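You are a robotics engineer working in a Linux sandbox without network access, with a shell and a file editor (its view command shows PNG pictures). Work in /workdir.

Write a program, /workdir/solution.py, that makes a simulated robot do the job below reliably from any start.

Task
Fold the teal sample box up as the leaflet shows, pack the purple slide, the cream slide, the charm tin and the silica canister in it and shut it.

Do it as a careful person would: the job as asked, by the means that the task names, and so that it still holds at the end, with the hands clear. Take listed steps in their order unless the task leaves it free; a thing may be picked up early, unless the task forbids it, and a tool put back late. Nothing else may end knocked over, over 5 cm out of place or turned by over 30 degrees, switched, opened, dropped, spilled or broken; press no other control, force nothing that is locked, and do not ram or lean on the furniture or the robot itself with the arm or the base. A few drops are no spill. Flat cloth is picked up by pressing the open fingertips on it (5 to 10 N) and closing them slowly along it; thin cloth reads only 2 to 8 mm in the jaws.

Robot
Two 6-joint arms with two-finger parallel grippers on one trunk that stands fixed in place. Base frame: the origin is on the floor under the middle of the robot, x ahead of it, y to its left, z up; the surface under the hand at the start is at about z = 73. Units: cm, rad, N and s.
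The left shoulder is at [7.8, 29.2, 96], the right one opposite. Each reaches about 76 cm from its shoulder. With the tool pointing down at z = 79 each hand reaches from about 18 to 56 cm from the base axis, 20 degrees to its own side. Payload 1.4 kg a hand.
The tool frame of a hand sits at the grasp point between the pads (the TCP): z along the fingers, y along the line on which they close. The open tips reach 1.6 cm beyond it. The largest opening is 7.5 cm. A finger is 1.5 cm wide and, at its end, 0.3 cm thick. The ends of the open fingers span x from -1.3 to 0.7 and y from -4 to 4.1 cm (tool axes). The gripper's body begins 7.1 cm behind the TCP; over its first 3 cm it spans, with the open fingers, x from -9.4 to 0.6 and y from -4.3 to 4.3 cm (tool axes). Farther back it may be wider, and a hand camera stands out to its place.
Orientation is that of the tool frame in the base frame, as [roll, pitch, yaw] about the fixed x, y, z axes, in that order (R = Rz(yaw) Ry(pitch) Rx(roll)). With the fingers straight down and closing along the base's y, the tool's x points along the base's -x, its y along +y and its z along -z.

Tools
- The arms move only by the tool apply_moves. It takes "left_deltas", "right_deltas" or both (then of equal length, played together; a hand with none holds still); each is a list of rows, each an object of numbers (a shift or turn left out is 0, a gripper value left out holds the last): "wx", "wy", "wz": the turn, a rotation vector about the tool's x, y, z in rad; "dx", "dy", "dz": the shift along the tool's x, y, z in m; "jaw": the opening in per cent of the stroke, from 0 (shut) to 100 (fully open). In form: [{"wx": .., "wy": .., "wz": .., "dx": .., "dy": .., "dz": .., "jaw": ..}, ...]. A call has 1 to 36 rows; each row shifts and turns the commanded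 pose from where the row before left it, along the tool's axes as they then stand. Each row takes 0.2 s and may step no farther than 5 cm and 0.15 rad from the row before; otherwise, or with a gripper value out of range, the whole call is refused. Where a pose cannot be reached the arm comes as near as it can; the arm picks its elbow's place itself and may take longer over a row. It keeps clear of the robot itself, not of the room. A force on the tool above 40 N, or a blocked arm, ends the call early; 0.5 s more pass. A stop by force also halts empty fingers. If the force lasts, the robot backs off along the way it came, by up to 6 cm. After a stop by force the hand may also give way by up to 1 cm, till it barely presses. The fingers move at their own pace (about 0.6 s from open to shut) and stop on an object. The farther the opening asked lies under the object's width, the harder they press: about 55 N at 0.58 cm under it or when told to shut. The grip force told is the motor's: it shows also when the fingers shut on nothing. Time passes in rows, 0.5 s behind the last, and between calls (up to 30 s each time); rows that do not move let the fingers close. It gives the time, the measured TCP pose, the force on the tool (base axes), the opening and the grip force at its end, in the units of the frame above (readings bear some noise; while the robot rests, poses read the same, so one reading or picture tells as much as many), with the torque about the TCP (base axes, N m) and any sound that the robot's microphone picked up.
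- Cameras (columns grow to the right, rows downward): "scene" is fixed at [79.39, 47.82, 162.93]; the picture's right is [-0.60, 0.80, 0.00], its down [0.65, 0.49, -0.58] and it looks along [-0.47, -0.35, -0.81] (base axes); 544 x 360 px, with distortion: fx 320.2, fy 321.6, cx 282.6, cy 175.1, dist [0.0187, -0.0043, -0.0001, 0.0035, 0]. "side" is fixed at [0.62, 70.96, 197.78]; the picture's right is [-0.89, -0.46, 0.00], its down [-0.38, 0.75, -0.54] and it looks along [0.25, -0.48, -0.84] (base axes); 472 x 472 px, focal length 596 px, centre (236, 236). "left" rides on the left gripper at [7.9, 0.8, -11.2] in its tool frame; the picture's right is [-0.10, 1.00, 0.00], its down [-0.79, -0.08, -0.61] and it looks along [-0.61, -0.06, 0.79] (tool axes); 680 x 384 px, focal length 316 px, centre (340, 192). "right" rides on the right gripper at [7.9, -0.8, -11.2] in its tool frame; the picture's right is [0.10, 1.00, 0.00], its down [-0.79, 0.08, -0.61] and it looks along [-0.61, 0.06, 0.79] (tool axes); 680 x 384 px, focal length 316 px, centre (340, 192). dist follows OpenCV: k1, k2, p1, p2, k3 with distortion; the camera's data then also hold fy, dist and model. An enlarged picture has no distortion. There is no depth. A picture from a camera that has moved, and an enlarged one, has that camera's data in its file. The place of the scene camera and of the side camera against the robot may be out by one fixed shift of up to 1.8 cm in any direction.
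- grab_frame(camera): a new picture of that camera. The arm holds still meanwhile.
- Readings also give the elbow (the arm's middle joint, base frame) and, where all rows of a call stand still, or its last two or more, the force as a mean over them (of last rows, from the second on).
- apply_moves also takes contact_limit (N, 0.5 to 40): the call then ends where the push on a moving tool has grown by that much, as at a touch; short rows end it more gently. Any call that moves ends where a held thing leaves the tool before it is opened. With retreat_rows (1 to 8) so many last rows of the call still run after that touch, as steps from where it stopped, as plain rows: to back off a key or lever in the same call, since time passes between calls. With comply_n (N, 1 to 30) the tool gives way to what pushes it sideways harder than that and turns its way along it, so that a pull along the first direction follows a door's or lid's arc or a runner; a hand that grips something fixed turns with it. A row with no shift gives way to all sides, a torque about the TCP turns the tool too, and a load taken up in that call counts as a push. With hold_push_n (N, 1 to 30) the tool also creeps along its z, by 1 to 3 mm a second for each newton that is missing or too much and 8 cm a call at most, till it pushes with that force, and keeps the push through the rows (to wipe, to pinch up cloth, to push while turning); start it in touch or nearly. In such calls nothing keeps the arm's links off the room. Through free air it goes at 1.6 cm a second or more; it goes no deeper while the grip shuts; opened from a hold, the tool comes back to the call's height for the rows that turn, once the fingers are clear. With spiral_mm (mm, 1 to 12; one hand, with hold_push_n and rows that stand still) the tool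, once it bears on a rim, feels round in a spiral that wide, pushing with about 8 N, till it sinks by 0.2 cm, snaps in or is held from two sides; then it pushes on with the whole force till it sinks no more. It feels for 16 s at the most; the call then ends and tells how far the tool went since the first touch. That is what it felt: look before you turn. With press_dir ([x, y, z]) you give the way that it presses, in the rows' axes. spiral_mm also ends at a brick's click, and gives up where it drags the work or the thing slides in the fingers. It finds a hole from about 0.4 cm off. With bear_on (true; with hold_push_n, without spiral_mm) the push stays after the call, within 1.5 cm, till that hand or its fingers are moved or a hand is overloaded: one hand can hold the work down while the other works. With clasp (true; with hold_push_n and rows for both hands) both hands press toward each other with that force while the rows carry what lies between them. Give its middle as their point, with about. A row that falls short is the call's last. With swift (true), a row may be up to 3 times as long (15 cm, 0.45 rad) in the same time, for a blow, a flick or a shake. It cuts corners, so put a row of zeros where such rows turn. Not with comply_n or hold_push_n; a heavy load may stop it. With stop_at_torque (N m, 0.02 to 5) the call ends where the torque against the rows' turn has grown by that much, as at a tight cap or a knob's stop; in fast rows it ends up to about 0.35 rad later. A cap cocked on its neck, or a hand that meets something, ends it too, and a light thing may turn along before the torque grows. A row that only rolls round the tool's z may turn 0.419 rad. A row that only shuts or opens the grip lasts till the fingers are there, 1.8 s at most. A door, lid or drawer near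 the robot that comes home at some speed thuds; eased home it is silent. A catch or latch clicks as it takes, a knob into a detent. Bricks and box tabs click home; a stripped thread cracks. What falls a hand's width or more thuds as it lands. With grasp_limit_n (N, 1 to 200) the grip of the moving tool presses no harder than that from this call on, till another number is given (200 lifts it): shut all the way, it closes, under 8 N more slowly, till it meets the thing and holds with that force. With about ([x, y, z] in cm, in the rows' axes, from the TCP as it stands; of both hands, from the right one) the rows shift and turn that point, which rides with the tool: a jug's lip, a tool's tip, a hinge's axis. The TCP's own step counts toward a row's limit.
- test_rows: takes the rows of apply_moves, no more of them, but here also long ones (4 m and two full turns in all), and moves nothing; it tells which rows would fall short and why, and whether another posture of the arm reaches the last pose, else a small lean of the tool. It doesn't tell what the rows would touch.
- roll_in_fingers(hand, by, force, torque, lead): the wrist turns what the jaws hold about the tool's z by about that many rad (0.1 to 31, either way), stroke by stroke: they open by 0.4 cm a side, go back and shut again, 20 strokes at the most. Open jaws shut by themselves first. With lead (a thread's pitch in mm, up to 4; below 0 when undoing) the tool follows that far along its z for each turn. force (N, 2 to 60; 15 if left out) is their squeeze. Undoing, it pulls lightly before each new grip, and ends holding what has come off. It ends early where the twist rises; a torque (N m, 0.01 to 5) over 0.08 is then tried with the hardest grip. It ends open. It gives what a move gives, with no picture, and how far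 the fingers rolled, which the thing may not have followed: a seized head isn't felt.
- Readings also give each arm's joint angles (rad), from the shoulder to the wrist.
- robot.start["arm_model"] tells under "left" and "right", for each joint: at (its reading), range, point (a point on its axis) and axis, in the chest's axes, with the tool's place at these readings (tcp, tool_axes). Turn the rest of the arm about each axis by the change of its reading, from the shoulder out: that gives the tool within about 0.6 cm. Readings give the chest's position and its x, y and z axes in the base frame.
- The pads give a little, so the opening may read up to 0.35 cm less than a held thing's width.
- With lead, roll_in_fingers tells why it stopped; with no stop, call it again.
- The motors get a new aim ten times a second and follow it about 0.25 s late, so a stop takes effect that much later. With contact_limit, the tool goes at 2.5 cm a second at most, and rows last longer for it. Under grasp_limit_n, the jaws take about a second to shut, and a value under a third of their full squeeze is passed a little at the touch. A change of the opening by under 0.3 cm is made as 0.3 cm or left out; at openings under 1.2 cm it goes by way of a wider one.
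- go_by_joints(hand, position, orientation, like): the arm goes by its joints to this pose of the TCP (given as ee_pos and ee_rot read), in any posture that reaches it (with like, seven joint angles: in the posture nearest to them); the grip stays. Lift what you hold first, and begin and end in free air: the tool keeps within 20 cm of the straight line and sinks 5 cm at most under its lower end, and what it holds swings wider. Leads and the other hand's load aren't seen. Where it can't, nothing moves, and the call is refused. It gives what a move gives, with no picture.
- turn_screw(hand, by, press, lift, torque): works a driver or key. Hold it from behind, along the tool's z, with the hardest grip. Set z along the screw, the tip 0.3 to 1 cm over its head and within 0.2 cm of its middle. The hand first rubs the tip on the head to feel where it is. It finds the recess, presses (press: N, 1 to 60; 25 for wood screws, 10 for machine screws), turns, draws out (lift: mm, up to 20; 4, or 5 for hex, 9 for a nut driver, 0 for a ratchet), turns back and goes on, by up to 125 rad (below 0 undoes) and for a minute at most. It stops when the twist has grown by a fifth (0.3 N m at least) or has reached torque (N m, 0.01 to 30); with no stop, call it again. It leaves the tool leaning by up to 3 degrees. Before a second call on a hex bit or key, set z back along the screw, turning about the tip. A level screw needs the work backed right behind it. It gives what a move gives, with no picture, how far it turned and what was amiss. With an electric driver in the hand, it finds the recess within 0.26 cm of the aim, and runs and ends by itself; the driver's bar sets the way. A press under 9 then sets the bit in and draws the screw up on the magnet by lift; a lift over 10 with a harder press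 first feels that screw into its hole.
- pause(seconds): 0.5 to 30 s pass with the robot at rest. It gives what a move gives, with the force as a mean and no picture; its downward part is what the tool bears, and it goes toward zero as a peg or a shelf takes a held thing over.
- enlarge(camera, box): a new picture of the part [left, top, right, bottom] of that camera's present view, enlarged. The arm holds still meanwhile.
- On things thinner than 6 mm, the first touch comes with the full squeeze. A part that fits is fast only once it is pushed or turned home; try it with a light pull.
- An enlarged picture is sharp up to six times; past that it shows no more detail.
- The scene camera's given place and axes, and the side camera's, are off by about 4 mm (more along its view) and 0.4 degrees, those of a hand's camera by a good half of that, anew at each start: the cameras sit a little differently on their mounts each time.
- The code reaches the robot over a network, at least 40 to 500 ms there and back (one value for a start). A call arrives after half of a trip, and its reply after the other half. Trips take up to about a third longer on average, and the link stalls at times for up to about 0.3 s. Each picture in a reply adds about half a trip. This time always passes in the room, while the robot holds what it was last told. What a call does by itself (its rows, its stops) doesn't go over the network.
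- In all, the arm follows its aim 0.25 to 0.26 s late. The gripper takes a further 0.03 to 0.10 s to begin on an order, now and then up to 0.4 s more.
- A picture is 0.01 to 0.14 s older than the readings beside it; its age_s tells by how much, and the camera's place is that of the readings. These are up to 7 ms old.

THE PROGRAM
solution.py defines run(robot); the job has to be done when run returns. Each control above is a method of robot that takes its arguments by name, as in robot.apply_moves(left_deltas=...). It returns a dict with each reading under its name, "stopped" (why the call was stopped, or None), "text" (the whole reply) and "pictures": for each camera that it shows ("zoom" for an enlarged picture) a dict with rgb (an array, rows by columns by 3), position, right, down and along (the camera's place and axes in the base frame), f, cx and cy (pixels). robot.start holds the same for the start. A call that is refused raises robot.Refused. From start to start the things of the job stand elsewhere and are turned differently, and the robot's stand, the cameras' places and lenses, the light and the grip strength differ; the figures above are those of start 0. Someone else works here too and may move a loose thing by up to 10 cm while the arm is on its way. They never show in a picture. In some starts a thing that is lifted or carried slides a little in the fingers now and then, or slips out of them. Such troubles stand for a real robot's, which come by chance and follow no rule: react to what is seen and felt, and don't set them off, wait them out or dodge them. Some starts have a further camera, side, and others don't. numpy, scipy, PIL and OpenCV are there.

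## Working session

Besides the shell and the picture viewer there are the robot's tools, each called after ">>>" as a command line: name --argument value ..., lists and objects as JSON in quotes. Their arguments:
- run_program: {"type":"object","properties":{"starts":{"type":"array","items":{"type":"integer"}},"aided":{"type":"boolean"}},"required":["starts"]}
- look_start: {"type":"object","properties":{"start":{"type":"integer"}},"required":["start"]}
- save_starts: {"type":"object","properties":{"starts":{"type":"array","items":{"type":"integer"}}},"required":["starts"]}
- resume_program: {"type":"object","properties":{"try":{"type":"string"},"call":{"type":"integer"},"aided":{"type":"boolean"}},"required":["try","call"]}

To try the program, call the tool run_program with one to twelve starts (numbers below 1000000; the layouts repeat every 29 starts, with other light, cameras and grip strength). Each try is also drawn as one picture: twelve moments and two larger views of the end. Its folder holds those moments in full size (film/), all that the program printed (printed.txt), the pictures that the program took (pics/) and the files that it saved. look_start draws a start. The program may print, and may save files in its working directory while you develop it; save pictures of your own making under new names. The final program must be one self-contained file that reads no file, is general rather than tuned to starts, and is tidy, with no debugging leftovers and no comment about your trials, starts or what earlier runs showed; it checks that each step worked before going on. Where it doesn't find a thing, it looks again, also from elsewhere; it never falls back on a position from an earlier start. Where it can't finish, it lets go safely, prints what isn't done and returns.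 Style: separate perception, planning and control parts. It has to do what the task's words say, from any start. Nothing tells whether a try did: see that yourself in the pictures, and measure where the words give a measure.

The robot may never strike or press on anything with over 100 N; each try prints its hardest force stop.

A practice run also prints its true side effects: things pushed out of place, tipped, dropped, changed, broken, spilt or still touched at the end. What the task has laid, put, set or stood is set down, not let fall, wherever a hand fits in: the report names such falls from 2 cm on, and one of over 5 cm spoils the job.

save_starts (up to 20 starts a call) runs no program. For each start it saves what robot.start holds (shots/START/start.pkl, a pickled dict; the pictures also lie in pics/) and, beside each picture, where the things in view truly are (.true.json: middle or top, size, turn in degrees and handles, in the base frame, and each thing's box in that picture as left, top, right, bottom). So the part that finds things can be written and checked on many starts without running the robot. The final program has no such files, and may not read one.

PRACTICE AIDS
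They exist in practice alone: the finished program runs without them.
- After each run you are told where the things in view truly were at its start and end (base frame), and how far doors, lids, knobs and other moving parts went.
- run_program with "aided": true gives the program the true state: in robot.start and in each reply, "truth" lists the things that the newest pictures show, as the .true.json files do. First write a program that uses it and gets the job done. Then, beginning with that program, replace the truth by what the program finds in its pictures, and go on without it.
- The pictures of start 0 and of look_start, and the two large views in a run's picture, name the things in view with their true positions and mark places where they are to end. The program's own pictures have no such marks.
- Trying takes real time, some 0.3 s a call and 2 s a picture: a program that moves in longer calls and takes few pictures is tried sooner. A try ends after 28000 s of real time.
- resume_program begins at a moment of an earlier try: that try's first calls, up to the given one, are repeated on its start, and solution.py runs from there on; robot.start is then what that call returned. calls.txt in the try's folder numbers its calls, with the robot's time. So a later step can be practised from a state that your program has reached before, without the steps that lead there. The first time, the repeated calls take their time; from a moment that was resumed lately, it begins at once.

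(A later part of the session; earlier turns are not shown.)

```bash
cd /workdir && cat src/a_geometry.py src/c_planning.py
```

```text
"""Folds the teal sample box, packs the four samples into it and shuts it.

Parts: geometry (frames, the box, the arms), perception, planning, control and the task itself.
Lengths are in cm, forces in N; angles are in degrees except for joint angles and rotation vectors.
"""
import itertools
import math
import re
from dataclasses import dataclass, replace

import cv2
import numpy as np
from scipy.spatial.transform import Rotation

HANDS = ("left", "right")
TABLE = 73.0
EX, EY, EZ = np.eye(3)


class Unfinished(Exception):
    """A step could not be brought to its end."""


def other(hand):
    return HANDS[1 - HANDS.index(hand)]


# ======================================================================================================
# Geometry: frames
# ======================================================================================================

def unit(v):
    v = np.asarray(v, float)
    return v / np.linalg.norm(v, axis=-1, keepdims=True)


def sin(degrees):
    return np.sin(np.radians(degrees))


def cos(degrees):
    return np.cos(np.radians(degrees))


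def wrapped(degrees):
    return (degrees + 180) % 360 - 180


def turned(vector):
    """Rotation matrix of a rotation vector."""
    return cv2.Rodrigues(np.array(vector, float))[0]


def turn_vector(R):
    return Rotation.from_matrix(R).as_rotvec()


def rotation(axis, degrees):
    return turned(unit(axis) * math.radians(degrees))


def pose(position=(0, 0, 0), R=np.eye(3)):
    T = np.eye(4)
    T[:3, :3], T[:3, 3] = R, position
    return T


def inverse(T):
    return pose(-T[:3, :3].T @ T[:3, 3], T[:3, :3].T)


def moved(T, points):
    return np.asarray(points, float) @ T[:3, :3].T + T[:3, 3]


def swung(point, axis, degrees):
    """The motion that turns things about a line."""
    R = rotation(axis, degrees)
    return pose(point - R @ point, R)


def shifted(T, by):
    return pose(T[:3, 3] + by, T[:3, :3])


def between(A, B, share):
    turn = turn_vector(A[:3, :3].T @ B[:3, :3])
    return pose(A[:3, 3] + (B[:3, 3] - A[:3, 3]) * share, A[:3, :3] @ turned(turn * share))


def gap(A, B):
    """Distance and angle (rad) between two poses."""
    return np.linalg.norm(B[:3, 3] - A[:3, 3]), np.linalg.norm(turn_vector(A[:3, :3].T @ B[:3, :3]))


def flat_pose(x, y, yaw):
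    return pose((x, y, TABLE), rotation(EZ, yaw))


def heading(v):
    return math.degrees(math.atan2(v[1], v[0]))


def toward(degrees):
    return np.array([cos(degrees), sin(degrees), 0.0])


def tool_axes(z, x):
    """Orientation with the fingers along z and the camera's side as near to x as can be."""
    z = unit(z)
    x = unit(x - z * (z @ x))
    return np.stack([x, np.cross(z, x), z], 1)


def tool_pose(point, R, at):
    """Pose of the tool whose own point `at` lies on `point`."""
    return pose(point - R @ at, R)


# ======================================================================================================
# Geometry: the box. Its frame lies under the middle of the base, x along the front wall, y to the lid.
# ======================================================================================================

CARD = 0.25
RIM = 6.15
HALF_LENGTH, HALF_WIDTH = 10.65, 7.65


@dataclass
class Panel:
    """A panel of the flat blank; it folds up about `axis` through `hinge`, which lie on its parent."""
    parent: str
    hinge: tuple
    axis: tuple
    outline: np.ndarray


def blank_panels():
    def symmetric(*half):
        return np.array([*half, *((-x, y) for x, y in reversed(half))])

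    def mirrored(points, sx, sy=1):
        return (np.array(points) * (sx, sy))[::sx * sy]

    panels = {
        "base": Panel("", (0, 0), (0, 0), symmetric((10.65, -7.65), (10.65, 7.65))),
        "front": Panel("base", (0, -7.65), (-1, 0), symmetric((10.75, -13.575), (10.75, -8.2), (10.65, -7.65))),
        "top": Panel("front", (0, -13.575), (-1, 0), symmetric((10.38, -14.225), (10.38, -13.575))),
        "inner": Panel("top", (0, -14.225), (-1, 0), symmetric(
            (4.15, -19.83), (4.35, -20.1), (7.35, -20.1), (7.55, -19.83), (10.08, -19.83), (10.38, -14.225))),
        "back": Panel("base", (0, 7.65), (1, 0), symmetric((10.65, 7.65), (10.65, 13.575))),
        "lid": Panel("back", (0, 13.575), (1, 0), symmetric((10.21, 13.575), (10.21, 27.87))),
        "flap": Panel("lid", (0, 27.87), (1, 0), symmetric((9.7, 27.87), (8.45, 32.87))),
    }
    side = [(10.65, -7.33), (16.56, -7.33), (16.56, 7.33), (10.65, 7.33)]
    ear = [(10.93, 7.33), (16.38, 7.33), (16.38, 11.3), (15.38, 13.27), (10.93, 13.27)]
    wing = [(10.21, 14.25), (11.2, 14.45), (12.2, 15.1), (13.2, 16.25), (14.2, 17.8), (15.22, 19.8),
            (15.22, 25.2), (10.21, 27.2)]
    for s, sign in ((1, "+"), (-1, "-")):
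        panels["side" + sign] = Panel("base", (10.65 * s, 0), (0, -s), mirrored(side, s))
        panels["front ear" + sign] = Panel("side" + sign, (13.65 * s, -7.33), (-1, 0), mirrored(ear, s, -1))
        panels["back ear" + sign] = Panel("side" + sign, (13.65 * s, 7.33), (1, 0), mirrored(ear, s))
        panels["wing" + sign] = Panel("lid", (10.21 * s, 22.0), (0, -s), mirrored(wing, s))
    return panels


PANELS = blank_panels()
CREASES = [name for name in PANELS if name != "base"]


def creases_under(name):
    """The creases that move a panel, its own first."""
    return [] if name == "base" else [name] + creases_under(PANELS[name].parent)


def edge_samples(outline, step):
    """Points along a polygon, and the direction of the edge at each."""
    points, directions = [], []
    for a, b in zip(outline, np.roll(outline, -1, 0)):
        count = int(np.linalg.norm(b - a) / step)
        points += [a + (b - a) * (i + 0.5) / count for i in range(count)]
        directions += [unit(b - a)] * count
    return np.array(points), np.array(directions)


def surface_samples(outline):
    low, high = outline.min(0), outline.max(0)
    grid = itertools.product(np.arange(low[0] + 1, high[0], 1.8), np.arange(low[1] + 1, high[1], 1.8))
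    contour = outline.astype(np.float32)
    inside = [p for p in grid if cv2.pointPolygonTest(contour, p, False) > 0]
    return np.vstack([outline, edge_samples(outline, 0.8)[0], np.reshape(inside, (-1, 2))])


def lifted(points, z):
    return np.c_[points, np.full(len(points), z)]


SURFACES = {name: lifted(surface_samples(panel.outline), CARD / 2) for name, panel in PANELS.items()}


class Box:
    """The box at one moment: where it lies and how far each crease is folded."""

    def __init__(self, place, angles=None):
        self.place = place
        self.angles = {name: 0.0 for name in CREASES} | (angles or {})
        self.frames = {"base": place}
        for name in CREASES:
            panel = PANELS[name]
            fold = swung(np.array([*panel.hinge, CARD / 2]), (*panel.axis, 0), self.angles[name])
            self.frames[name] = self.frames[panel.parent] @ fold

    def folded(self, angles):
        return Box(self.place, self.angles | angles)

    def point(self, x, y, z=0.0, on="base"):
        return moved(self.frames[on], (x, y, z))

    def direction(self, v, on="base"):
        return self.frames[on][:3, :3] @ v

    def crease(self, name):
        """A point on a crease and its axis."""
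        panel = PANELS[name]
        return self.point(*panel.hinge, CARD / 2, panel.parent), self.direction((*panel.axis, 0), panel.parent)

    def fold_axes(self, name):
        """A point on a crease, its axis, the way the unfolded panel points, and the parent's inner normal."""
        point, axis = self.crease(name)
        up = self.direction(EZ, PANELS[name].parent)
        return point, axis, np.cross(up, axis), up

    def cloud(self, without=()):
        return np.vstack([moved(self.frames[name], SURFACES[name]) for name in PANELS if name not in without])


# ======================================================================================================
# Geometry: the arms
# ======================================================================================================

FINGER_TIP = 1.6
FULL_OPENING = 7.5
MOTOR_GIVE = 1 / np.array([80, 80, 80, 10, 10, 10])  # rad per N m, seen in the readings
LINK_GIVE = np.radians([0, 0.05, 0.1, 0.6, 0.6, 0.3])  # rad per N m, hidden from the readings


def about(axis, angles):
    """Rotation matrices about the x, y or z axis (0, 1, 2) for an array of angles (rad)."""
    R = np.zeros(np.shape(angles) + (3, 3))
    i, j = (axis + 1) % 3, (axis + 2) % 3
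    R[..., axis, axis] = 1
    R[..., i, i] = R[..., j, j] = np.cos(angles)
    R[..., j, i] = np.sin(angles)
    R[..., i, j] = -np.sin(angles)
    return R


class Kinematics:
    """An arm in closed form: a swivel, three pitch joints in one plane, a wrist yaw and a roll.

    Joint values count from the stretched, level arm. All methods take arrays of joints or poses too.
    """

    def __init__(self, start, hand):
        model = start["arm_model"][hand]
        used = [i for i, (low, high) in enumerate(model["range"]) if high > low]
        chest = pose(start["chest position"], np.array(start["chest axes"]).T)
        points = moved(chest, np.array(model["point"])[used])
        axes = unit(np.array(model["axis"])[used] @ chest[:3, :3].T)
        tool = chest @ pose(model["tcp"], Rotation.from_matrix(np.array(model["tool_axes"]).T).as_matrix())

        wrist = points[5] + axes[5] * ((points[4] - points[5]) @ axes[5])
        self.foot = points[0] * (1, 1, 0)
        swivel = math.radians(heading(wrist - self.foot))
        plane = (np.array([*points[1:4], wrist]) - self.foot) @ about(2, swivel)
        self.shoulder = plane[0] * (1, 0, 1)
        links = np.diff(plane, axis=0)
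        self.lengths = np.hypot(links[:, 0], links[:, 2])
        pitches = np.arctan2(-links[:, 2], links[:, 0])
        R = about(2, swivel) @ about(1, pitches[2])
        fingers = tool[:3, 2] @ R
        yaw = math.atan2(fingers[1], fingers[0])
        self.flange = inverse(pose(wrist, R @ about(2, yaw))) @ tool

        joints = np.array([swivel, *np.diff(pitches, prepend=0), yaw, 0])
        signs = np.sign((self.chain(joints)[2] * axes).sum(1))
        travel = np.array(model["range"])[used] - np.array(model["at"])[used, None]
        self.low, self.high = np.sort(joints[:, None] + signs[:, None] * travel, axis=1).T

    def chain(self, q):
        """The tool's pose, a point on each joint's axis, and the axes."""
        swivel = about(2, q[..., 0])
        points = [self.foot + 0 * swivel[..., 0], self.foot + swivel @ self.shoulder]
        for length, pitch in zip(self.lengths, np.moveaxis(np.cumsum(q[..., 1:4], -1), -1, 0)):
            link = swivel @ about(1, pitch)
            points.append(points[-1] + length * link[..., 0])
        T = np.zeros(q.shape[:-1] + (4, 4))
        T[..., :3, :3] = link @ about(2, q[..., 4]) @ about(0, q[..., 5])
        T[..., :3, 3], T[..., 3, 3] = points[-1], 1
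        axes = [swivel[..., 2], *[swivel[..., 1]] * 3, link[..., 2], T[..., :3, 0]]
        return T @ self.flange, np.stack(points + points[-1:], -2), np.stack(axes, -2)

    def tool(self, q):
        return self.chain(q)[0]

    def solve(self, T):
        """Joints for a pose, and the margin (rad) to the nearest limit: below zero it is out of reach."""
        T = T @ inverse(self.flange)
        wrist = T[..., :3, 3] - self.foot
        swivel = np.arctan2(wrist[..., 1], wrist[..., 0])
        R = about(2, -swivel) @ T[..., :3, :3]
        pitch = np.arctan2(-R[..., 2, 0], R[..., 0, 0])
        yaw = np.arcsin(np.clip(R[..., 1, 0], -1, 1))
        rest = about(2, -yaw) @ about(1, -pitch) @ R
        roll = np.arctan2(rest[..., 2, 1], rest[..., 1, 1])
        upper, fore, hand = self.lengths
        out = np.hypot(wrist[..., 0], wrist[..., 1]) - self.shoulder[0] - hand * np.cos(pitch)
        up = wrist[..., 2] - self.shoulder[2] + hand * np.sin(pitch)
        span = np.hypot(out, up)
        elbow = np.arccos(np.clip((span ** 2 - upper ** 2 - fore ** 2) / (2 * upper * fore), -1, 1))
        shoulder = np.arctan2(-up, out) - np.arctan2(fore * np.sin(elbow), upper + fore * np.cos(elbow))
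        q = np.stack([swivel, shoulder, elbow, pitch - shoulder - elbow, yaw, roll], -1)
        middle = (self.low + self.high) / 2
        q = (q - middle + np.pi) % (2 * np.pi) - np.pi + middle
        margin = np.minimum(q - self.low, self.high - q).min(-1)
        return q, np.minimum(margin, (upper + fore - 0.5 - span) / 8)

    def jacobian(self, q, point):
        """Motion of a point that rides on the tool (3 rows) and turn of the tool (3 rows), per joint."""
        _, points, axes = self.chain(q)
        return np.vstack([np.cross(axes, point - points).T, axes.T])

    def torques(self, q, at, force):
        """Joint torques (N m) of a force at a point given in the tool's frame."""
        T, points, axes = self.chain(q)
        point = (T[..., :3, :3] @ np.asarray(at, float)[..., None])[..., 0] + T[..., :3, 3]
        moments = np.cross(point[..., None, :] - points, np.asarray(force, float)[..., None, :])
        return (moments * axes).sum(-1) / 100

    def sag(self, q):
        """How far the gripper's weight bends the links."""
        return LINK_GIVE * self.torques(q, (-4.4, 0, -10), -9 * EZ)


# ======================================================================================================
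# Planning: strokes of a hand, and how well they fit
# ======================================================================================================

MOST_LAG = np.array([0.16, 0.16, 0.16, 0.2, 0.2, 0.2])  # rad; a joint that lags much more counts as blocked
FULL_GRIP = 200


@dataclass
class Aim:
    """A waypoint: the tool's true pose, and the force that it is to exert there with its point `at`."""
    pose: np.ndarray
    opening: float
    box: Box = None  # the shape of the box by then
    push: np.ndarray = (0, 0, 0)
    at: np.ndarray = (0, 0, FINGER_TIP)
    pace: float = 1.0  # cm a row on the way there
    wait: int = 0  # still rows once there
    grip: float = FULL_GRIP
    feel: bool = False  # whether to check there if the push was right


@dataclass
class Stroke:
    """The waypoints of one hand from free air to free air; its fingers may touch the named panels."""
    hand: str
    aims: list
    touches: tuple = ()
    merit: float = 0.0
    joints: np.ndarray = None


def commanded_joints(belief, hand, aims):
    """The joint commands that bring the soft, miscalibrated arm to the aims, their least margin,
    and by what factor the hardest push is more than the arm can give."""
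    arm = belief.arms[hand]
    joints, margin = arm.solve(np.array([aim.pose for aim in aims]))
    torques = arm.torques(joints, [aim.at for aim in aims], [aim.push for aim in aims])
    strain = np.maximum(1, (abs(torques) * MOTOR_GIVE / MOST_LAG).max(1, keepdims=True))
    torques /= strain
    joints = joints - belief.joint_errors(hand, joints - belief[hand, "offset"]) + torques * (MOTOR_GIVE + LINK_GIVE)
    if margin.min() < 0 or abs(np.diff(joints, axis=0)).max(initial=0) > 1.6:
< truncated lines 387-576 >
...     offset, lever = (width - 0.2) * radial + min(depth, (width * sin(angle) - 0.1) / cos(tilt)) * down, width
            else:
                offset, lever = (width - depth) * radial - CARD / 2 * normal, width - depth
            push = normal * crease_moment(name, angle, rest) / lever - 1.5 * up * (width * sin(angle) < 1.2)
            return Aim(tool_pose(point + along * axis + offset + aside, R, tip), FULL_OPENING,
                       box.folded({name: angle}), push, tip, **more)

        rest = rest_angle(end)
        ready = aim(first, first, (1.4 + 1.6 * sin(tilt)) * out)
        aims = [raised(ready, 5), ready]
        aims += [aim(angle, first, pace=0.7, feel=angle > 60) for angle in first + (end - first) * np.linspace(0, 1, 11) ** 1.3]
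        aims += [aim(end, first, feel=True, wait=2)]
        aims += [aim(angle, rest) for angle in np.linspace(end, rest - 14, 6)[1:]]
        aims += [aim(rest - 14, rest, -(depth + 0.5) * down, pace=2)]
        aims += [raised(aims[-1], 3)]
        yield Stroke(hand, aims, touched_with(name), merit=(tilt - tilts[0]) / 60 - abs(lean) / 300)


SHUT_FINGERS = np.array([(x, side * (0.3 + 0.32 * back), FINGER_TIP - back) for back in np.arange(0, 7, 0.25)
                         for x in np.linspace(0.5, -1.3 - 0.93 * back, 4) for side in (1, -1)])
TIP = np.array([0, 0, FINGER_TIP])


def touching(box, name, R, spot, rest, off=0.0, **more):
    """The aim at which the shut fingers, their tip over a spot (x, y) of a panel, meet its outer face."""
    frame, panel = box.frames[name], PANELS[name]
    local = (SHUT_FINGERS - TIP) @ R.T @ frame[:3, :3] + (*spot, 0)
    over = ((local[:, :2] > panel.outline.min(0)) & (local[:, :2] < panel.outline.max(0))).all(1)
    first = np.argmax(np.where(over, local[:, 2], -9))
    lever = np.cross(local[first] - (*panel.hinge, 0), EZ) @ (*panel.axis, 0)
    push = frame[:3, 2] * crease_moment(name, box.angles[name], rest) / max(lever, 2)
    tip = moved(frame, (*spot, -local[first, 2] - off))
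    return Aim(tool_pose(tip, R, TIP), 0, box, push, SHUT_FINGERS[first], **more)


def raised(aim, by, **changes):
    return replace(aim, **dict(pose=shifted(aim.pose, by * EZ), push=np.zeros(3), wait=0, pace=2, feel=False) | changes)


def ear_strokes(box, name, end):
    """Carries an ear round its upright crease, then stands its side wall up again.

    The fingers meet the ear low and far out: a push high up would tip the wall in and jam the ear on the floor.
    """
    side, first = PANELS[name].parent, box.angles[name]
    box = box.folded({side: 84})
    point, axis, out, inward = box.fold_axes(name)
    sx, sy = np.sign(PANELS[name].hinge)
    for hand, lean, overhang, facing in itertools.product(HANDS, (18, 27, 36), (-15, -5, 5, 15, 25), (50, 75, 100, 125)):
        fingers = -EZ - out * math.tan(math.radians(lean)) - inward * (1, 1, 0) * math.tan(math.radians(overhang))
        R = tool_axes(fingers, rotation(axis, facing) @ inward)

        def on_ear(angle, rest, **more):
            height, radius = (np.interp(angle, (40, 100), ends) for ends in ((1.7, 3.0), (4.5, 4.2)))
            spot = sx * (HALF_LENGTH + height), sy * (7.33 + radius)
            return touching(box.folded({name: angle}), name, R, spot, rest, **more)

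        def on_side(angle, **more):
            return touching(box.folded({side: angle, name: rest}), side, R, (sx * 14.8, sy * 4.5), 80, **more)

        rest = rest_angle(end)
        ready = on_ear(first, first, off=1.8)
        aims = [raised(ready, 6), ready]
        aims += [on_ear(angle, first, pace=0.7, feel=angle > 60) for angle in np.linspace(first, end, 9)]
        aims += [on_ear(end, first, feel=True, wait=2)]
        aims += [on_ear(angle, rest) for angle in np.linspace(end, rest - 25, 5)[1:]]
        ready = on_side(66, off=0.7)
        aims += [raised(aims[-1], 4.5), raised(ready, 3.2), ready, on_side(100, pace=0.7, wait=1), on_side(72, off=0.5, pace=0.5)]
        aims += [raised(aims[-1], 4)]
        contact = moved(inverse(aims[3].box.frames[name]) @ aims[3].pose, aims[3].at)
        tipping = (abs(contact[0]) - HALF_LENGTH) / (abs(contact[1]) - 7.33)
        yield Stroke(hand, aims, (side, *children(side)), merit=-2 * max(0, tipping - 0.4) - abs(facing - 75) / 200 - abs(overhang + 5) / 150)


def righting_strokes(box, side):
    """Stands a side wall up that leans outward."""
    point, axis, out, up = box.fold_axes(side)
    for hand, along, tilt, lean, flip in itertools.product(HANDS, (-3, 0, 3), (20, 10, 0), (-25, 0, 25), (1, -1)):
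        R = rotation(axis, -tilt) @ leaning(up, out, axis, lean, flip)

        def aim(angle, **more):
            return touching(box.folded({side: angle}), side, R, (np.sign(PANELS[side].hinge[0]) * 14.8, along), 80, **more)

        ready = aim(box.angles[side] - 5, off=1)
        aims = [raised(ready, 4), ready, aim(90, pace=0.7), aim(101, pace=0.7, wait=1), aim(75, off=0.5, pace=0.5)]
        yield Stroke(hand, aims + [raised(aims[-1], 4)], (side, *children(side)),
                     merit=tilt / 100 - abs(lean) / 200)


FRONT = ("front", "top", "inner")


def rolling_strokes(box, places):
    """Raises the front wall, rolls the inner wall over the ears and pinches both till the tabs are home."""
    point, axis, out, up = box.fold_axes("front")
    first = np.array([box.angles[name] for name in FRONT])
    free_edge, inset = -14.225 - panel_width("inner"), 1.5
    for hand, along, lean, flip in itertools.product(HANDS, places, (-15, 0, 15), (1, -1)):
        upright = leaning(up, out, axis, lean, flip)
        leading = -np.sign(upright[:, 1] @ out)

        def aim(angles, tilt, push=0.0, pull=0.0, opening=None, aside=np.zeros(3), **more):
            """The leading finger meets the inner wall near its free edge; the other backs the front wall."""
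            shape = box.folded(dict(zip(FRONT, angles)))
            R, slope = rotation(axis, -tilt) @ upright, sum(angles)
            target = shape.point(-along, free_edge + inset, 0, "inner")
            if slope < 108 - tilt:
                edge = shape.point(-along, free_edge + 0.2, 0, "inner")
                down = -up * cos(tilt - 18) - out * sin(tilt - 18)
                target = edge + down * min(inset, (edge[2] - TABLE - 0.3) / cos(tilt - 18))
            if opening is None:
                opening = (shape.point(0, -13, 0, "front") - target) @ out / cos(tilt)
            at = np.array([lowest_corner(R), leading * (opening / 2 + 0.3 * (slope < 180 - tilt)), FINGER_TIP])
            force = push * shape.direction(EZ, "inner") * (1 if slope < 185 else EZ) - pull * out
            return Aim(tool_pose(target + aside, R, at), opening, shape, force, at, **more)

        ready = aim(first, 42, opening=0, aside=2 * out)
        aims = [raised(ready, 4), ready]
        aims += [aim((front, first[1] + 6 * share, first[2] + 6 * share), 42, 1.2 * share, opening=0)
                 for front, share in zip(np.linspace(first[0], 93, 5), np.linspace(0, 1, 5))]
        aims += [aim((93, 22, 12), 35, 2.5, 0.5, 0), aim((93, 38, 13), 28, 2.5, 0.5, 2),
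                 aim((93, 54, 13), 20, 2.6, 0.7, 5), aim((93, 70, 13), 14, 2.8, 1, 6.2)]
        aims += [aim((91, 80, inner), tilt, 5, 1.5, pace=0.6, feel=True) for inner, tilt in ((18, 10), (30, 6), (45, 3))]
        shut = box.folded(dict.fromkeys(FRONT, 90))

        def astride(height, opening, press=0, **more):
            at = np.array([lowest_corner(upright), -leading * opening / 2, FINGER_TIP])
            target = box.point(-along, -HALF_WIDTH - CARD / 2, CARD + height)
            return Aim(tool_pose(target, upright, at), opening, shut, -press * up, at * (1, 0, 1), **more)

        aims += [astride(1.5, 3.9, 7, pace=0.6), astride(0, 3.6, 9, pace=0.6, wait=1), astride(0.3, 3.6, wait=1),
                 replace(astride(0.3, 0.9, wait=8, grip=25), opening=0), astride(0.3, 1.0, wait=1)]
        aims += [replace(aims[-1], opening=3.5, wait=3)]
        aims += [raised(aims[-1], 7)]
        yield Stroke(hand, aims, (*FRONT, "base"), merit=-abs(lean) / 100 - abs(along) / 30)


def holding_strokes(box, hand, spots, press=20):
    """Pins the box down with both fingertips."""
    for (x, y), bearing, lean, flip in itertools.product(spots, range(0, 360, 30), (15, 30), (1, -1)):
        R = tool_axes(-EZ * cos(lean) - toward(bearing) * sin(lean), flip * toward(bearing))
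        tip = np.array([lowest_corner(R), 0, FINGER_TIP])

        def aim(height, press=0, **more):
            return Aim(tool_pose(box.point(x, y, CARD + height), R, tip), 6, box, -press * EZ, tip, **more)

        yield Stroke(hand, [aim(8), aim(0.8, pace=2), aim(0, press / 3, pace=0.6), aim(0, press, wait=1)],
                     ("base", "front", "back", "lid"))


LID = ("back", "lid", "flap", "wing+", "wing-")


def on_lid(box, R, along, back, lid, press=0.0, **more):
    """The aim at which the shut fingers hold the lid at these angles, and press that much harder than it takes."""
    spot = along, np.interp(back + lid, (30, 80, 140), (25.2, 23, 19.5))
    aim = touching(box.folded({"back": back, "lid": lid}), "lid", R, spot, -20, **more)
    return replace(aim, push=aim.push + press * unit(aim.push))


def lid_pushes(box, R, along, *ends):
    """Aims that get behind the lid and push it to these angles of back wall and lid; R has the fingers upright."""
    def aim(back, lid, **more):
        tilt = np.interp(back + lid, (20, 120), (52, 30))
        return on_lid(box, rotation(box.crease("back")[1], -tilt) @ R, along, back, lid, **more)

    first = box.angles["back"], box.angles["lid"]
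    ready = aim(*first, off=2.5, pace=2)
    ready = replace(ready, push=np.zeros(3))
    behind = replace(ready, pose=shifted(ready.pose, 5 * box.direction(EY)))
    course = [*np.linspace(first, (90, max(first[1], 14)), 6), *ends]
    return [raised(behind, 11), behind, ready] + [aim(*angles, pace=1.3) for angles in course]


def raising_strokes(box):
    """Hoists the lid by its flap till the fingers can get behind it, then pushes the back wall upright."""
    point, axis, out, up = box.fold_axes("back")
    first = np.array([box.angles[name] for name in ("back", "lid", "flap")])
    for hand, along, lean, flip in itertools.product(HANDS, (-4, 0, 4), (-30, -15, 0, 15, 30), (1, -1)):
        upright = leaning(up, out, axis, lean, flip)

        def on_flap(angles, opening, lift=0.0, back=0.0, **more):
            shape = box.folded(dict(zip(("back", "lid", "flap"), angles)))
            R = rotation(axis, min(sum(angles), 90) - 90) @ upright
            return Aim(tool_pose(shape.point(along, 30.3 + back, CARD / 2, "flap"), R, TIP), opening, shape,
                       lift * shape.direction(EZ, "lid"), **more)

        taken, top, rest = first + (0, 0, 12), np.array([60, 4, 32]), np.array([25, 2, first[2]])
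        aims = [on_flap(taken, 3.2, back=8), on_flap(taken, 3.2, back=3, pace=2), on_flap(taken, 3.2),
                on_flap(taken, 0, wait=6, grip=10)]
        aims += [on_flap(angles, 0, 1, grip=10, pace=1.5) for angles in np.linspace(taken, top, 7)[1:]]
        aims += [on_flap(angles, 0, grip=10, pace=1.5) for angles in np.linspace(top, rest, 4)[1:]]
        aims += [on_flap(rest, 3.2, wait=3), on_flap(rest, 3.2, back=4.5, pace=2)]
        pushes = lid_pushes(aims[-1].box, upright, along, (90, 18))
        aims += pushes + [replace(aim, push=aim.push / 2, pace=2) for aim in pushes[-3:2:-1]]
        aims += [replace(aims[-1], pose=shifted(aims[-1].pose, 4 * out), push=np.zeros(3))]
        yield Stroke(hand, aims + [raised(aims[-1], 8)], LID, merit=-abs(lean) / 100 - abs(along) / 30)


def shutting_strokes(box):
    """Pushes back wall and lid over from behind till the lid begins to come down."""
    point, axis, out, up = box.fold_axes("back")
    for hand, along, lean, flip in itertools.product(HANDS, (-4, 0, 4), (-30, -15, 0, 15, 30), (1, -1)):
        aims = lid_pushes(box, leaning(up, out, axis, lean, flip), along, (90, 32), (90, 45), (90, 57))
        yield Stroke(hand, aims, LID, merit=-abs(lean) / 100 - abs(along) / 30)


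def before_box(box):
    """Orientations that lean out over the front wall with the camera toward the lid, and their merits."""
    for tilt, bearing in itertools.product((30, 38), (-30, -15, 0, 15, 30)):
        inward = rotation(EZ, bearing) @ box.direction(EY)
        yield tool_axes(inward * sin(tilt) - EZ * cos(tilt), inward), -abs(bearing) / 100 - (tilt - 30) / 50


def rim_holding_strokes(box, hand, press=12):
    """Pins the box down by the outer edge of its front wall, with the end of the shut fingers."""
    for along, (R, merit) in itertools.product((-4, 0, 4), before_box(box)):
        def aim(height, press=0, out=0, **more):
            at = TIP - 0.4 * EX
            return Aim(tool_pose(box.point(along, -HALF_WIDTH - out, RIM + height), R, at), 0, box, -press * EZ, at, **more)

        yield Stroke(hand, [aim(3, out=5), aim(1.2, pace=2), aim(0, press / 3, pace=0.6), aim(0, press, wait=1)],
                     (*FRONT, "base"), merit - abs(along) / 20)


def tucking_strokes(box, hand):
    """Straddles the lid's front corner: one finger bends the springy flap in, the other brings the lid down."""
    point, axis, out, up = box.fold_axes("front")
    lid, flap = box.angles["lid"], box.angles["flap"]
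    for along, lean, flip in itertools.product((-3, 0, 3), (-30, -15, 0, 15, 30), (1, -1)):
        upright = leaning(up, out, axis, lean, flip)

        def aim(back, lid, angle, opening=5.0, free=0.0, press=0.6, **more):
            shape = box.folded({"back": back, "lid": lid, "flap": angle})
            outer = shape.point(along, 27.87 + 3.0, -free, "flap")
            x, y, z = moved(inverse(shape.frames["lid"]), outer)
            inner = shape.point(along, y - math.sqrt(opening ** 2 - z ** 2), 0, "lid")
            R = rotation(axis, -math.degrees(math.asin((inner - outer) @ up / opening))) @ upright
            at = np.array([lowest_corner(R), np.sign(R[:, 1] @ out) * opening / 2, FINGER_TIP])
            bending = 0 if free else crease_moment("flap", angle, flap) / 3.0
            push = bending * shape.direction(EZ, "flap") + press * shape.direction(EZ, "lid")
            return Aim(tool_pose(outer, R, at), opening, shape, push, at, **more)

        ready = aim(90, lid, flap, press=0)
        aims = [raised(ready, 5), raised(ready, 1.2), aim(90, lid + 1, flap + 8, pace=0.6, wait=1)]
        aims += [aim(*angles, pace=0.6) for angles in np.linspace((90, lid + 1, flap + 8), (87, 63, 104), 6)[1:]]
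        aims += [aim(87, 70, 104, pace=0.6), aim(87, 77, 101, pace=0.6, wait=1)]
        aims += [aim(87, 77, 90, 6.5, 2.5, 1.5, wait=2)]
        aims += [aim(88, angle, 90, 6.5, 3.2, press, pace=0.6) for angle, press in ((84, 3), (90, 4), (92, 7), (90, 0))]
        yield Stroke(hand, aims + [raised(aims[-1], 1.5, pace=0.5), raised(aims[-1], 7)], (*LID, *FRONT),
                     -abs(lean) / 100 - abs(along) / 20)
```

```bash
cd /workdir && cat src/d_control.py src/e_task.py dev/dbg.py; ls runs/080_start4 runs/080_start4/pics | head -50
```

```text
# ======================================================================================================
# Control
# ======================================================================================================

MOST_ROWS = 36
TRAVEL_HEIGHT = TABLE + 14


def row_between(A, B):
    step = inverse(A) @ B
    values = (*step[:3, 3] / 100, *turn_vector(step[:3, :3]))
    return dict(zip(("dx", "dy", "dz", "wx", "wy", "wz"), map(float, values)))


def legs(starts, goals, pace):
    """For each hand the poses from its start to its goal, in as many even steps as the slowest needs."""
    gaps = [gap(starts[hand], goals[hand]) for hand in goals]
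    count = max(math.ceil(max(distance / pace, angle / min(0.145, 0.04 * pace), 1)) for distance, angle in gaps)
    return [{hand: between(starts[hand], goals[hand], (i + 1) / count) for hand in goals} for i in range(count)]


class Stopped(Exception):
    """A move ended early."""


class Arms:
    """Turns aims into rows, and keeps track of what is commanded and what is read."""

    def __init__(self, robot, belief):
        self.robot, self.belief = robot, belief
        self.grips = dict.fromkeys(HANDS, FULL_GRIP)
        self.carrying = dict.fromkeys(HANDS, False)
        self.take(robot.start)
        self.commands = dict(self.poses)
        self.told_openings = dict(self.openings)

    def take(self, reading):
        self.reading = reading
        self.poses = {hand: pose(reading[hand + "_ee_pos"],
                                 Rotation.from_euler("xyz", reading[hand + "_ee_rot"]).as_matrix()) for hand in HANDS}
        self.joints = {hand: self.belief.arms[hand].solve(self.poses[hand])[0] for hand in HANDS}
        self.openings = {hand: reading[hand + "_gripper_width"] for hand in HANDS}

    def tool(self, hand):
        """Where the tool truly is."""
        return self.belief.arms[hand].tool(self.belief.actual(hand, self.joints[hand]))

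    def view(self, camera):
        picture = self.robot.grab_frame(camera=camera)["pictures"][camera]
        return View(camera, picture, self.joints, self.openings)

    def trailing(self, hand, aim):
        """How far the tool trails an aim along its push, and how far one more newton would bring it."""
        arm, way = self.belief.arms[hand], unit(aim.push)
        joints = self.belief.actual(hand, self.joints[hand])
        levers = arm.torques(joints, aim.at, way)
        tool = arm.tool(joints - LINK_GIVE * arm.torques(joints, aim.at, aim.push))
        return (moved(aim.pose, aim.at) - moved(tool, aim.at)) @ way, 100 * levers ** 2 @ (MOTOR_GIVE + LINK_GIVE)

    def follow(self, hand, aims):
        """Takes the aims in turn; at those that are felt, the push is fitted to what the card needs."""
        extra, batch = 0.0, []
        for aim in aims:
            if not (aim.feel and np.any(aim.push)):
                batch.append(aim)
            else:
                planned = np.linalg.norm(aim.push)
                aim = replace(aim, push=max(planned + extra, 0.1) * unit(aim.push))
                self.pass_through({hand: batch + [aim]})
                lag, give = self.trailing(hand, aim)
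                extra, batch = np.clip(extra + 0.7 * lag / give, -0.8 * planned, 8), []
        if batch:
            self.pass_through({hand: batch})

    def pass_through(self, aims):
        """Takes the hands through equally long lists of aims, in step; the first hand's set pace and grip."""
        goals = {hand: self.belief.arms[hand].tool(commanded_joints(self.belief, hand, aims[hand])[0]) for hand in aims}
        for grip, leading in itertools.groupby(enumerate(next(iter(aims.values()))), lambda item: item[1].grip):
            path, last = [], self.commands
            for i, aim in leading:
                goal, openings = {hand: goals[hand][i] for hand in aims}, {hand: aims[hand][i].opening for hand in aims}
                path += [(poses, openings) for poses in legs(last, goal, aim.pace) + [goal] * aim.wait]
                last = goal
            self.play(path, grip)

    def play(self, path, grip):
        """Plays a path of (poses, openings). Card that slides out of the fingers does not end it.

        A stop makes both arms go slack, so a hand that holds the box down has to lean on it anew.
        """
        while path:
            wanted = dict(self.commands)
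            why = self.send(path[:MOST_ROWS], grip)
            if not why:
                path = path[MOST_ROWS:]
                continue
            row = re.search(r"row (\d+)", why)
            if "left the tool" not in why or not row or any(self.carrying[hand] for hand in path[0][0]):
                raise Stopped(why)
            path = path[min(int(row.group(1)), len(path) - 1):]
            for goals in ({hand: wanted[hand] for hand in HANDS if hand not in path[0][0]}, path[0][0]):
                if goals:
                    self.send([(poses, self.told_openings | path[0][1]) for poses in legs(self.commands, goals, 3)], None)

    def send(self, path, grip):
        """One call of the robot; returns why it ended early, if it did."""
        arguments = {}
        for hand in path[0][0]:
            rows = arguments[hand + "_deltas"] = []
            for poses, openings in path:
                rows.append(row_between(self.commands[hand], poses[hand]))
                if len(rows) == 1 or openings[hand] != self.told_openings[hand]:
                    rows[-1]["jaw"] = float(np.clip(100 * openings[hand] / FULL_OPENING, 0, 100))
                self.commands[hand], self.told_openings[hand] = poses[hand], openings[hand]
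            if grip not in (None, self.grips[hand]):
                arguments["grasp_limit_n"] = self.grips[hand] = grip
        self.take(self.robot.apply_moves(**arguments))
        why = self.reading["stopped"] or ("out of reach" if "out of reach" in self.reading["text"] else None)
        if why:
            self.commands = dict(self.poses)
        return why

    def route(self, hand, start, goal):
        """Free-air poses to a goal: up, across with the joints turning evenly, and down."""
        arm, ends = self.belief.arms[hand], []
        for end in (start, goal):
            rises = [shifted(end, max(0, height - end[2, 3]) * EZ) for height in TRAVEL_HEIGHT - np.arange(8)]
            ends.append(next((T for T in rises if arm.solve(T)[1] > 0.02), end))
        first, last = (arm.solve(end)[0] for end in ends)
        count = max(1, math.ceil(abs(last - first).max() / 0.3))
        return [*arm.tool(np.linspace(first, last, count + 1)), goal]

    def travel(self, hand, aim):
        aims = [Aim(T, aim.opening, pace=3.5, grip=aim.grip) for T in self.route(hand, self.tool(hand), aim.pose)]
        self.follow(hand, aims[:-1] + [replace(aim, pace=2.5, wait=2)])
        distance, angle = gap(self.commands[hand], self.poses[hand])
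        if distance > 0.6 or angle > 0.025:
            self.commands[hand] = self.poses[hand]
            self.follow(hand, [replace(aim, wait=2)])

    def allows(self, paths):
        """Asks the robot whether the hands can take these poses, one hand after the other."""
        total = sum(len(path) for path in paths.values())
        rows, done = {}, 0
        for hand, path in paths.items():
            poses = [self.commands[hand], *path]
            moves = [row_between(a, b) for a, b in zip(poses, poses[1:])]
            rows[hand + "_deltas"] = [{"dx": 0.0}] * done + moves + [{"dx": 0.0}] * (total - done - len(moves))
            done += len(moves)
        reply = self.robot.test_rows(**rows)
        return not any("fall short" in key for key in reply)


# ======================================================================================================
# The task
# ======================================================================================================

PARKED = {hand: pose((30, 36 * s, 96), tool_axes(-EZ, -EX)) for hand, s in zip(HANDS, (1, -1))}


class Job:
    def __init__(self, robot):
        self.belief = Belief(robot.start)
        self.arms = Arms(robot, self.belief)
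        self.obstacles = np.zeros((0, 3))

    @property
    def box(self):
        return self.belief.box

    def look(self, camera):
        return self.belief.update(self.arms.view(camera))

    def park(self, hand):
        if gap(self.arms.tool(hand), PARKED[hand])[0] > 3:
            self.arms.travel(hand, Aim(PARKED[hand], self.arms.told_openings[hand]))

    def path(self, stroke, most, back=True):
        """The poses of a stroke, with the way there and back, thinned out."""
        hand = stroke.hand
        there = self.arms.route(hand, self.arms.tool(hand), stroke.aims[0].pose)[:-1]
        home = self.arms.route(hand, stroke.aims[-1].pose, PARKED[hand]) if back else []
        aims = [Aim(T, 0) for T in there] + stroke.aims + [Aim(T, 0) for T in home]
        poses = self.belief.arms[hand].tool(commanded_joints(self.belief, hand, aims)[0])
        return list(poses[np.unique(np.linspace(0, len(poses) - 1, most).round().astype(int))])

    def choose(self, strokes):
        for stroke in ranked(self.belief, strokes, self.obstacles)[:8]:
            self.park(other(stroke.hand))
            if self.arms.allows({stroke.hand: self.path(stroke, 30)}):
                return stroke
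        raise Unfinished("no way to reach")

    def choose_held(self, strokes, holding):
        """A stroke, and a hold of the other hand that leaves room for it."""
        box, pairs = self.box, []
        strokes = ranked(self.belief, strokes, self.obstacles, 20)
        for hand in {stroke.hand for stroke in strokes}:
            holds = ranked(self.belief, holding(box, other(hand)), self.obstacles, 150)
            for stroke in (stroke for stroke in strokes if stroke.hand == hand and holds):
                swept = np.vstack([aim.box.cloud(without=holds[0].touches) for aim in stroke.aims[::3]])
                for hold in holds:
                    pressing = replace(hold, joints=hold.joints[-1:])
                    room = arm_room(self.belief, stroke, pressing)
                    if room > -1:
                        lever = np.linalg.norm(hold.aims[-1].pose[:2, 3] - stroke.aims[2].pose[:2, 3])
                        pairs.append((stroke.merit + hold.merit + comfort(room, 7) - lever / 100, stroke, hold, swept))
        for hand in HANDS:
            self.park(hand)
        tried = 0
        for merit, stroke, hold, swept in sorted(pairs, key=lambda pair: -pair[0]):
            if (clearance(replace(hold, aims=hold.aims[-1:]), swept) > 0.4
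                    and hand_room(stroke, hand_points(hold.aims[-1])) > 2):
                if self.arms.allows({hold.hand: self.path(hold, 8, False), stroke.hand: self.path(stroke, 28)}):
                    return stroke, hold
                tried += 1
                if tried > 25:
                    break
        raise Unfinished("no way to reach with both hands")

    def begin(self, stroke, planned_at):
        """Takes a hand to its stroke, looks once more, and returns the aims moved to where the box is."""
        self.arms.travel(stroke.hand, stroke.aims[0])
        self.look(stroke.hand)
        change = self.box.place @ inverse(planned_at)
        return [replace(aim, pose=change @ aim.pose, push=change[:3, :3] @ aim.push) for aim in stroke.aims]

    def make(self, strokes):
        place = self.box.place
        stroke = self.choose(strokes)
        self.arms.follow(stroke.hand, self.begin(stroke, place))
        return stroke

    def make_held(self, strokes, holding):
        place = self.box.place
        stroke, hold = self.choose_held(strokes, holding)
        pinning = self.begin(hold, place)
        self.arms.follow(hold.hand, pinning)
        self.arms.follow(stroke.hand, self.begin(stroke, place))
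        self.park(stroke.hand)
        self.arms.follow(hold.hand, pinning[-2::-1])
        return stroke, hold


# ---------------------------------------------------------------- development only
import pickle, sys, time, os, traceback
np.set_printoptions(precision=2, suppress=True, linewidth=200)
TRUE_NAMES={'front':'front wall','top':'wall top','inner':'inner wall','back':'back wall','lid':'lid','flap':'lid flap','side+':'right side','side-':'left side','front ear+':'right front ear','front ear-':'left front ear','back ear+':'right back ear','back ear-':'left back ear','wing+':'right lid wing','wing-':'left lid wing'}
def short(n): return ''.join(w[0] for w in n[:-1].split())+n[-1] if n[-1] in '+-' else n
def f1(v): return '['+' '.join(f'{x:.1f}' for x in v)+']'
def f2(v): return '['+' '.join(f'{x:.2f}' for x in v)+']'
MUTE=set()
class Spy:
    """wraps the robot: counts calls, keeps the truth, logs"""
    def __init__(s,robot,n=0):
        s.r=robot; s.start=robot.start; s.n=n; s.truth={}; s.fresh=set(); s.log=open('log.txt','w'); s.see(robot.start); s.Refused=robot.Refused; s.views=[]; s.mute=MUTE
    def see(s,r):
        if r.get('truth'):
            t={t['name'].replace('teal sample box','').strip() or 'box':t for t in r['truth']}; s.truth.update(t); s.fresh=set(t)
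    def __getattr__(s,name):
        def call(**kw):
            r=getattr(s.r,name)(**kw); s.n+=1; s.see(r)
            if name=='test_rows': s.log.write(f"{s.n} test {[ (k,v[:150]) for k,v in r.items() if 'short' in k]}\n")
            elif name!='grab_frame' and name!='enlarge':
                snd=[l for l in r['text'].split('\n') if 'sound' in l.lower() or 'heard' in l.lower() or 'click' in l.lower()]
                s.log.write(f"{s.n} {name} {[k for k in kw]} {r['stopped']} {snd} {s.line()}\n")
                if snd or r['stopped']: print('   call',s.n,r['stopped'],snd)
                if 'out of reach' in r['text']: print('   call',s.n,[l[:400] for l in r['text'].split('\n') if 'out of reach' in l])
            s.log.flush(); return r
        return call
    def angles(s): return {k:s.truth[v]['now'] for k,v in TRUE_NAMES.items() if v in s.truth}
    def place(s): b=s.truth['box']; return [b['centre'][0],b['centre'][1],b['yaw']]
    def line(s):
        if 'box' not in s.truth: return ''
        b=s.truth['box']
        return f1(s.place())+(f" t{b['tilt']}" if b['tilt'] else '')+' '+' '.join(f"{short(k)}={a:.0f}"+('' if TRUE_NAMES[k] in s.fresh else '?') for k,a in s.angles().items() if abs(a)>0.5 and k not in s.mute)
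def cheat(belief,spy):
    belief.forget(belief.slots['place'],(.04,.04,.3),spy.place()); belief.expect(spy.angles(),0.5)
def drawn(view,box,k=1):
    im=cv2.resize(view.rgb,None,fx=k,fy=k,interpolation=cv2.INTER_CUBIC)
    for c in cv2.findContours(view.hidden,cv2.RETR_LIST,cv2.CHAIN_APPROX_SIMPLE)[0]: cv2.polylines(im,[c*k],True,(90,90,255),1)
    for n,p in PANELS.items():
        X=moved(box.frames[n],lifted(p.outline,CARD/2))
        for a,b in zip(X,np.roll(X,-1,0)):
            if view.local(a)[2]>2 and view.local(b)[2]>2:
                cv2.line(im,*[tuple(int(t) for t in np.round(((view.pixels(q)+.5)*k-.5)*8)) for q in(a,b)],(255,255,0),1,cv2.LINE_AA,3)
    return im
def save_png(name,im): cv2.imwrite(name,im[...,::-1])
def dump_state(spy,belief,arms,name,extra=None):
    st={k:v for k,v in spy.start.items() if k!='pictures'}
    pickle.dump(dict(n=spy.n,start=st,mean=belief.mean,cov=belief.cov,last=belief.last_joints,cmd=arms.commands,told=arms.told_openings,grips=arms.grips,reading={k:v for k,v in arms.reading.items() if k!='pictures'},truth=spy.truth,extra=extra),open(f'ck_{name}.pkl','wb'))
    print(f'CK {name} call {spy.n}')
def load_state(robot,path):
    d=pickle.load(open(path,'rb')); spy=Spy(robot,d['n']); spy.start=d['start']; spy.truth=d['truth']|spy.truth
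    belief=Belief(d['start']); belief.mean,belief.cov,belief.last_joints=d['mean'],d['cov'],d['last']
    arms=Arms(spy,belief); arms.take(d['reading']); arms.commands,arms.told_openings,arms.grips=d['cmd'],d['told'],d['grips']
    return spy,belief,arms,d['extra']
def desc(s,box=None):
    T=s.aims[min(2,len(s.aims)-1)].pose
    if box: T=inverse(box.place)@T
    return f"{s.hand} m={s.merit:.2f} p={f1(T[:3,3])} z={f2(T[:3,2])} x={f2(T[:3,0])}"
class DevJob(Job):
    """takes the box from the truth"""
    def setup(s,robot,ck=None):
        s.obstacles=np.zeros((0,3))
        if ck: s.spy,s.belief,s.arms,s.extra=load_state(robot,ck)
        else:
            s.spy=Spy(robot); Job.__init__(s,s.spy)
        return s
    def look(s,camera,tag=''):
        v=s.arms.view(camera); cheat(s.belief,s.spy); sh=s.belief.update(v)
        s.spy.log.write(f'   look {camera} {sh:.2f}\n')
        if sh<0.6: print('   look',s.spy.n,camera,round(sh,2))
        save_png(f'v{s.spy.n:03d}_{camera}{tag}.png',drawn(v,s.box))
        pickle.dump((v.camera,v.told,v.focal,v.centre,v.rgb,v.joints,v.openings,s.spy.truth,s.spy.fresh,s.belief.mean),open(f'v{s.spy.n:03d}_{camera}.vw','wb'))
        return sh
    def sync(s,tag=''):
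        s.arms.view('scene'); cheat(s.belief,s.spy); print(tag,s.spy.n,s.spy.line())
    def ck(s,name): dump_state(s.spy,s.belief,s.arms,name)
    def say(s,tag,h):
        M=inverse(s.box.place)@s.arms.tool(h); w=s.arms.openings[h]; r=s.arms.reading
        print(tag,*[f1(moved(M,(-.45,sg*w/2,1.6))) for sg in(1,-1)],'w',w,'F',np.round(s.box.place[:3,:3].T@r.get(h+'_mean force',r[h+'_ft_force']),0),s.spy.line())
    def calibrate(s):
        for h,sg in zip(HANDS,(1,-1)):
            s.park(other(h))
            for p,z,x in(((34,14*sg,94),(0,0,-1),(-1,0,0)),((42,8*sg,86),(0,-.3*sg,-1),(0,sg,0)),((32,2*sg,85),(.3,-.3*sg,-1),(-1,-.6*sg,0)),((46,14*sg,86),(.2,0,-1),(.4,sg,0))):
                s.arms.travel(h,Aim(pose(p,tool_axes(z,np.array(x,float))),7.5)); s.look(h)
            print(h,np.degrees(s.belief[h,'offset']),s.belief[h,'mount'])
def devjob(robot,ck=None): return DevJob.__new__(DevJob).setup(robot,ck)
_take=Arms.take
def _logged_take(s,r):
    _take(s,r)
    if hasattr(s,'commands') and isinstance(s.robot,Spy):
        s.robot.log.write('      '+' | '.join(f"{h[0]} gap {gap(s.commands[h],s.poses[h])[0]:.1f} {np.degrees(gap(s.commands[h],s.poses[h])[1]):.0f}d F{f1(r.get(h+'_mean force',r[h+'_ft_force']))} w{s.openings[h]}" for h in HANDS)+'\n')
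Arms.take=_logged_take
def stepwise(j,hand,aims,tag=''):
    for i,a in enumerate(aims):
        try: j.arms.follow(hand,[a])
        except Stopped as e: print('STOP',i,e); j.say(f'{tag}{i}',hand); return False
        j.say(f'{tag}{i} g{gap(j.arms.commands[hand],j.arms.poses[hand])[0]:.1f}',hand)
    return True
_trail=Arms.trailing
def _logged_trail(s,hand,aim):
    r=_trail(s,hand,aim); s.robot.log.write(f'      feel push {np.linalg.norm(aim.push):.1f} lag {r[0]:.2f} give {r[1]:.2f}\n'); return r
Arms.trailing=_logged_trail
def steps(j,st,aims,names):
    orig=j.arms.pass_through; k=[0]
    def pt(d):
        (hand,batch),=d.items()
        for a in batch:
            orig({hand:[a]}); t=j.spy.angles(); M=inverse(j.box.place)@j.arms.tool(hand); w=j.arms.openings[hand]
            print(k[0],*[round(a.box.angles[n]) for n in names[:3]],'|',*[round(t[n]) for n in names],f1((moved(M,a.at)-moved(inverse(j.box.place)@a.pose,a.at))),f'w{w:.1f} G{j.arms.reading[hand+"_grasp_force"]:.0f} P{np.linalg.norm(a.push):.1f} g{gap(j.arms.commands[hand],j.arms.poses[hand])[0]:.1f}'); k[0]+=1
    j.arms.pass_through=pt
    try: j.arms.follow(st.hand,aims)
    finally: del j.arms.pass_through
def closeup(j,h,target,direction,dist,name,half=2.5):
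    """puts the hand camera at dist from target looking along direction, saves an enlarged picture"""
    v=j.arms.view(h); cam=inverse(j.arms.poses[h])@v.told; d=unit(direction); best=None
    d0,dist0=d,dist
    for a,dv,dist in itertools.product(range(0,360,15),[np.zeros(3),*BALL*.25],(dist0,dist0+5)):
        d=unit(d0+dv); Rc=tool_axes(d,toward(a)); T=pose(target-d*dist,Rc)@inverse(cam); q,m=j.belief.arms[h].solve(T)
        if m<0.05: continue
        m=min(m,.2)-np.linalg.norm(dv)-dist/50; st=Stroke(h,[Aim(T,7.5,j.box)]); c=clearance(st,j.obstacles); z=hand_points(st.aims[0])[:,2].min()-TABLE
        if c>1.5 and z>1.5 and (best is None or m>best[0]): best=(m,T,dist)
    if best is None: print('no closeup',name); return
    j.arms.travel(h,Aim(best[1],7.5)); v=j.arms.view(h); j.belief.locate(v); u=v.pixels(target); r=v.focal*half/best[2]
    z=j.spy.enlarge(camera=h,box=[int(u[0]-1.6*r),int(u[1]-r),int(u[0]+1.6*r),int(u[1]+r)]); save_png(name+'.png',z['pictures']['zoom']['rgb'])
def offjob(ck):
    d=pickle.load(open(ck,'rb')); j=Job.__new__(Job); j.belief=b=Belief(d['start']); b.mean,b.cov,b.last_joints=d['mean'],d['cov'],d['last']; j.obstacles=np.zeros((0,3))
    class A: allows=lambda s,p: True
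    j.arms=A(); j.park=lambda h: None; j.path=lambda *a: None; return j
def why(j,strokes,n=6):
    out=[]
    for s in strokes:
        s.joints,m,strain=commanded_joints(j.belief,s.hand,s.aims)
        ms=j.belief.arms[s.hand].solve(np.array([a.pose for a in s.aims]))[1]
        cs=[clearance(replace(s,aims=[a]),j.obstacles) for a in s.aims] if m>0 else [-9]
        out.append((min(m,.05)+min(min(cs),.5)/100,f"{desc(s,j.box)} margin {m:.2f}@{ms.argmin()} strain {strain:.2f} clear {min(cs):.1f}@{np.argmin(cs)}"))
    for _,l in sorted(out,reverse=True)[:n]: print(l)
runs/080_start4:
calls.txt
ck_shut.pkl
ck_stop.pkl
film
film.png
log.txt
pics
printed.txt
solution.py
v567_left.png
v567_left.vw

runs/080_start4/pics:
625_scene.json
625_scene.png
628_left.json
628_left.png
630_side.json
630_side.png
632_side.json
632_side.png
634_side.json
634_side.png
636_side.json
636_side.png
638_side.json
638_side.png
640_side.json
640_side.png
642_side.json
642_side.png
644_side.json
644_side.png
646_side.json
646_side.png
648_side.json
648_side.png
650_side.json
650_side.png
652_side.json
652_side.png
654_side.json
654_side.png
656_side.json
656_side.png
658_side.json
658_side.png
660_side.json
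660_side.png
```

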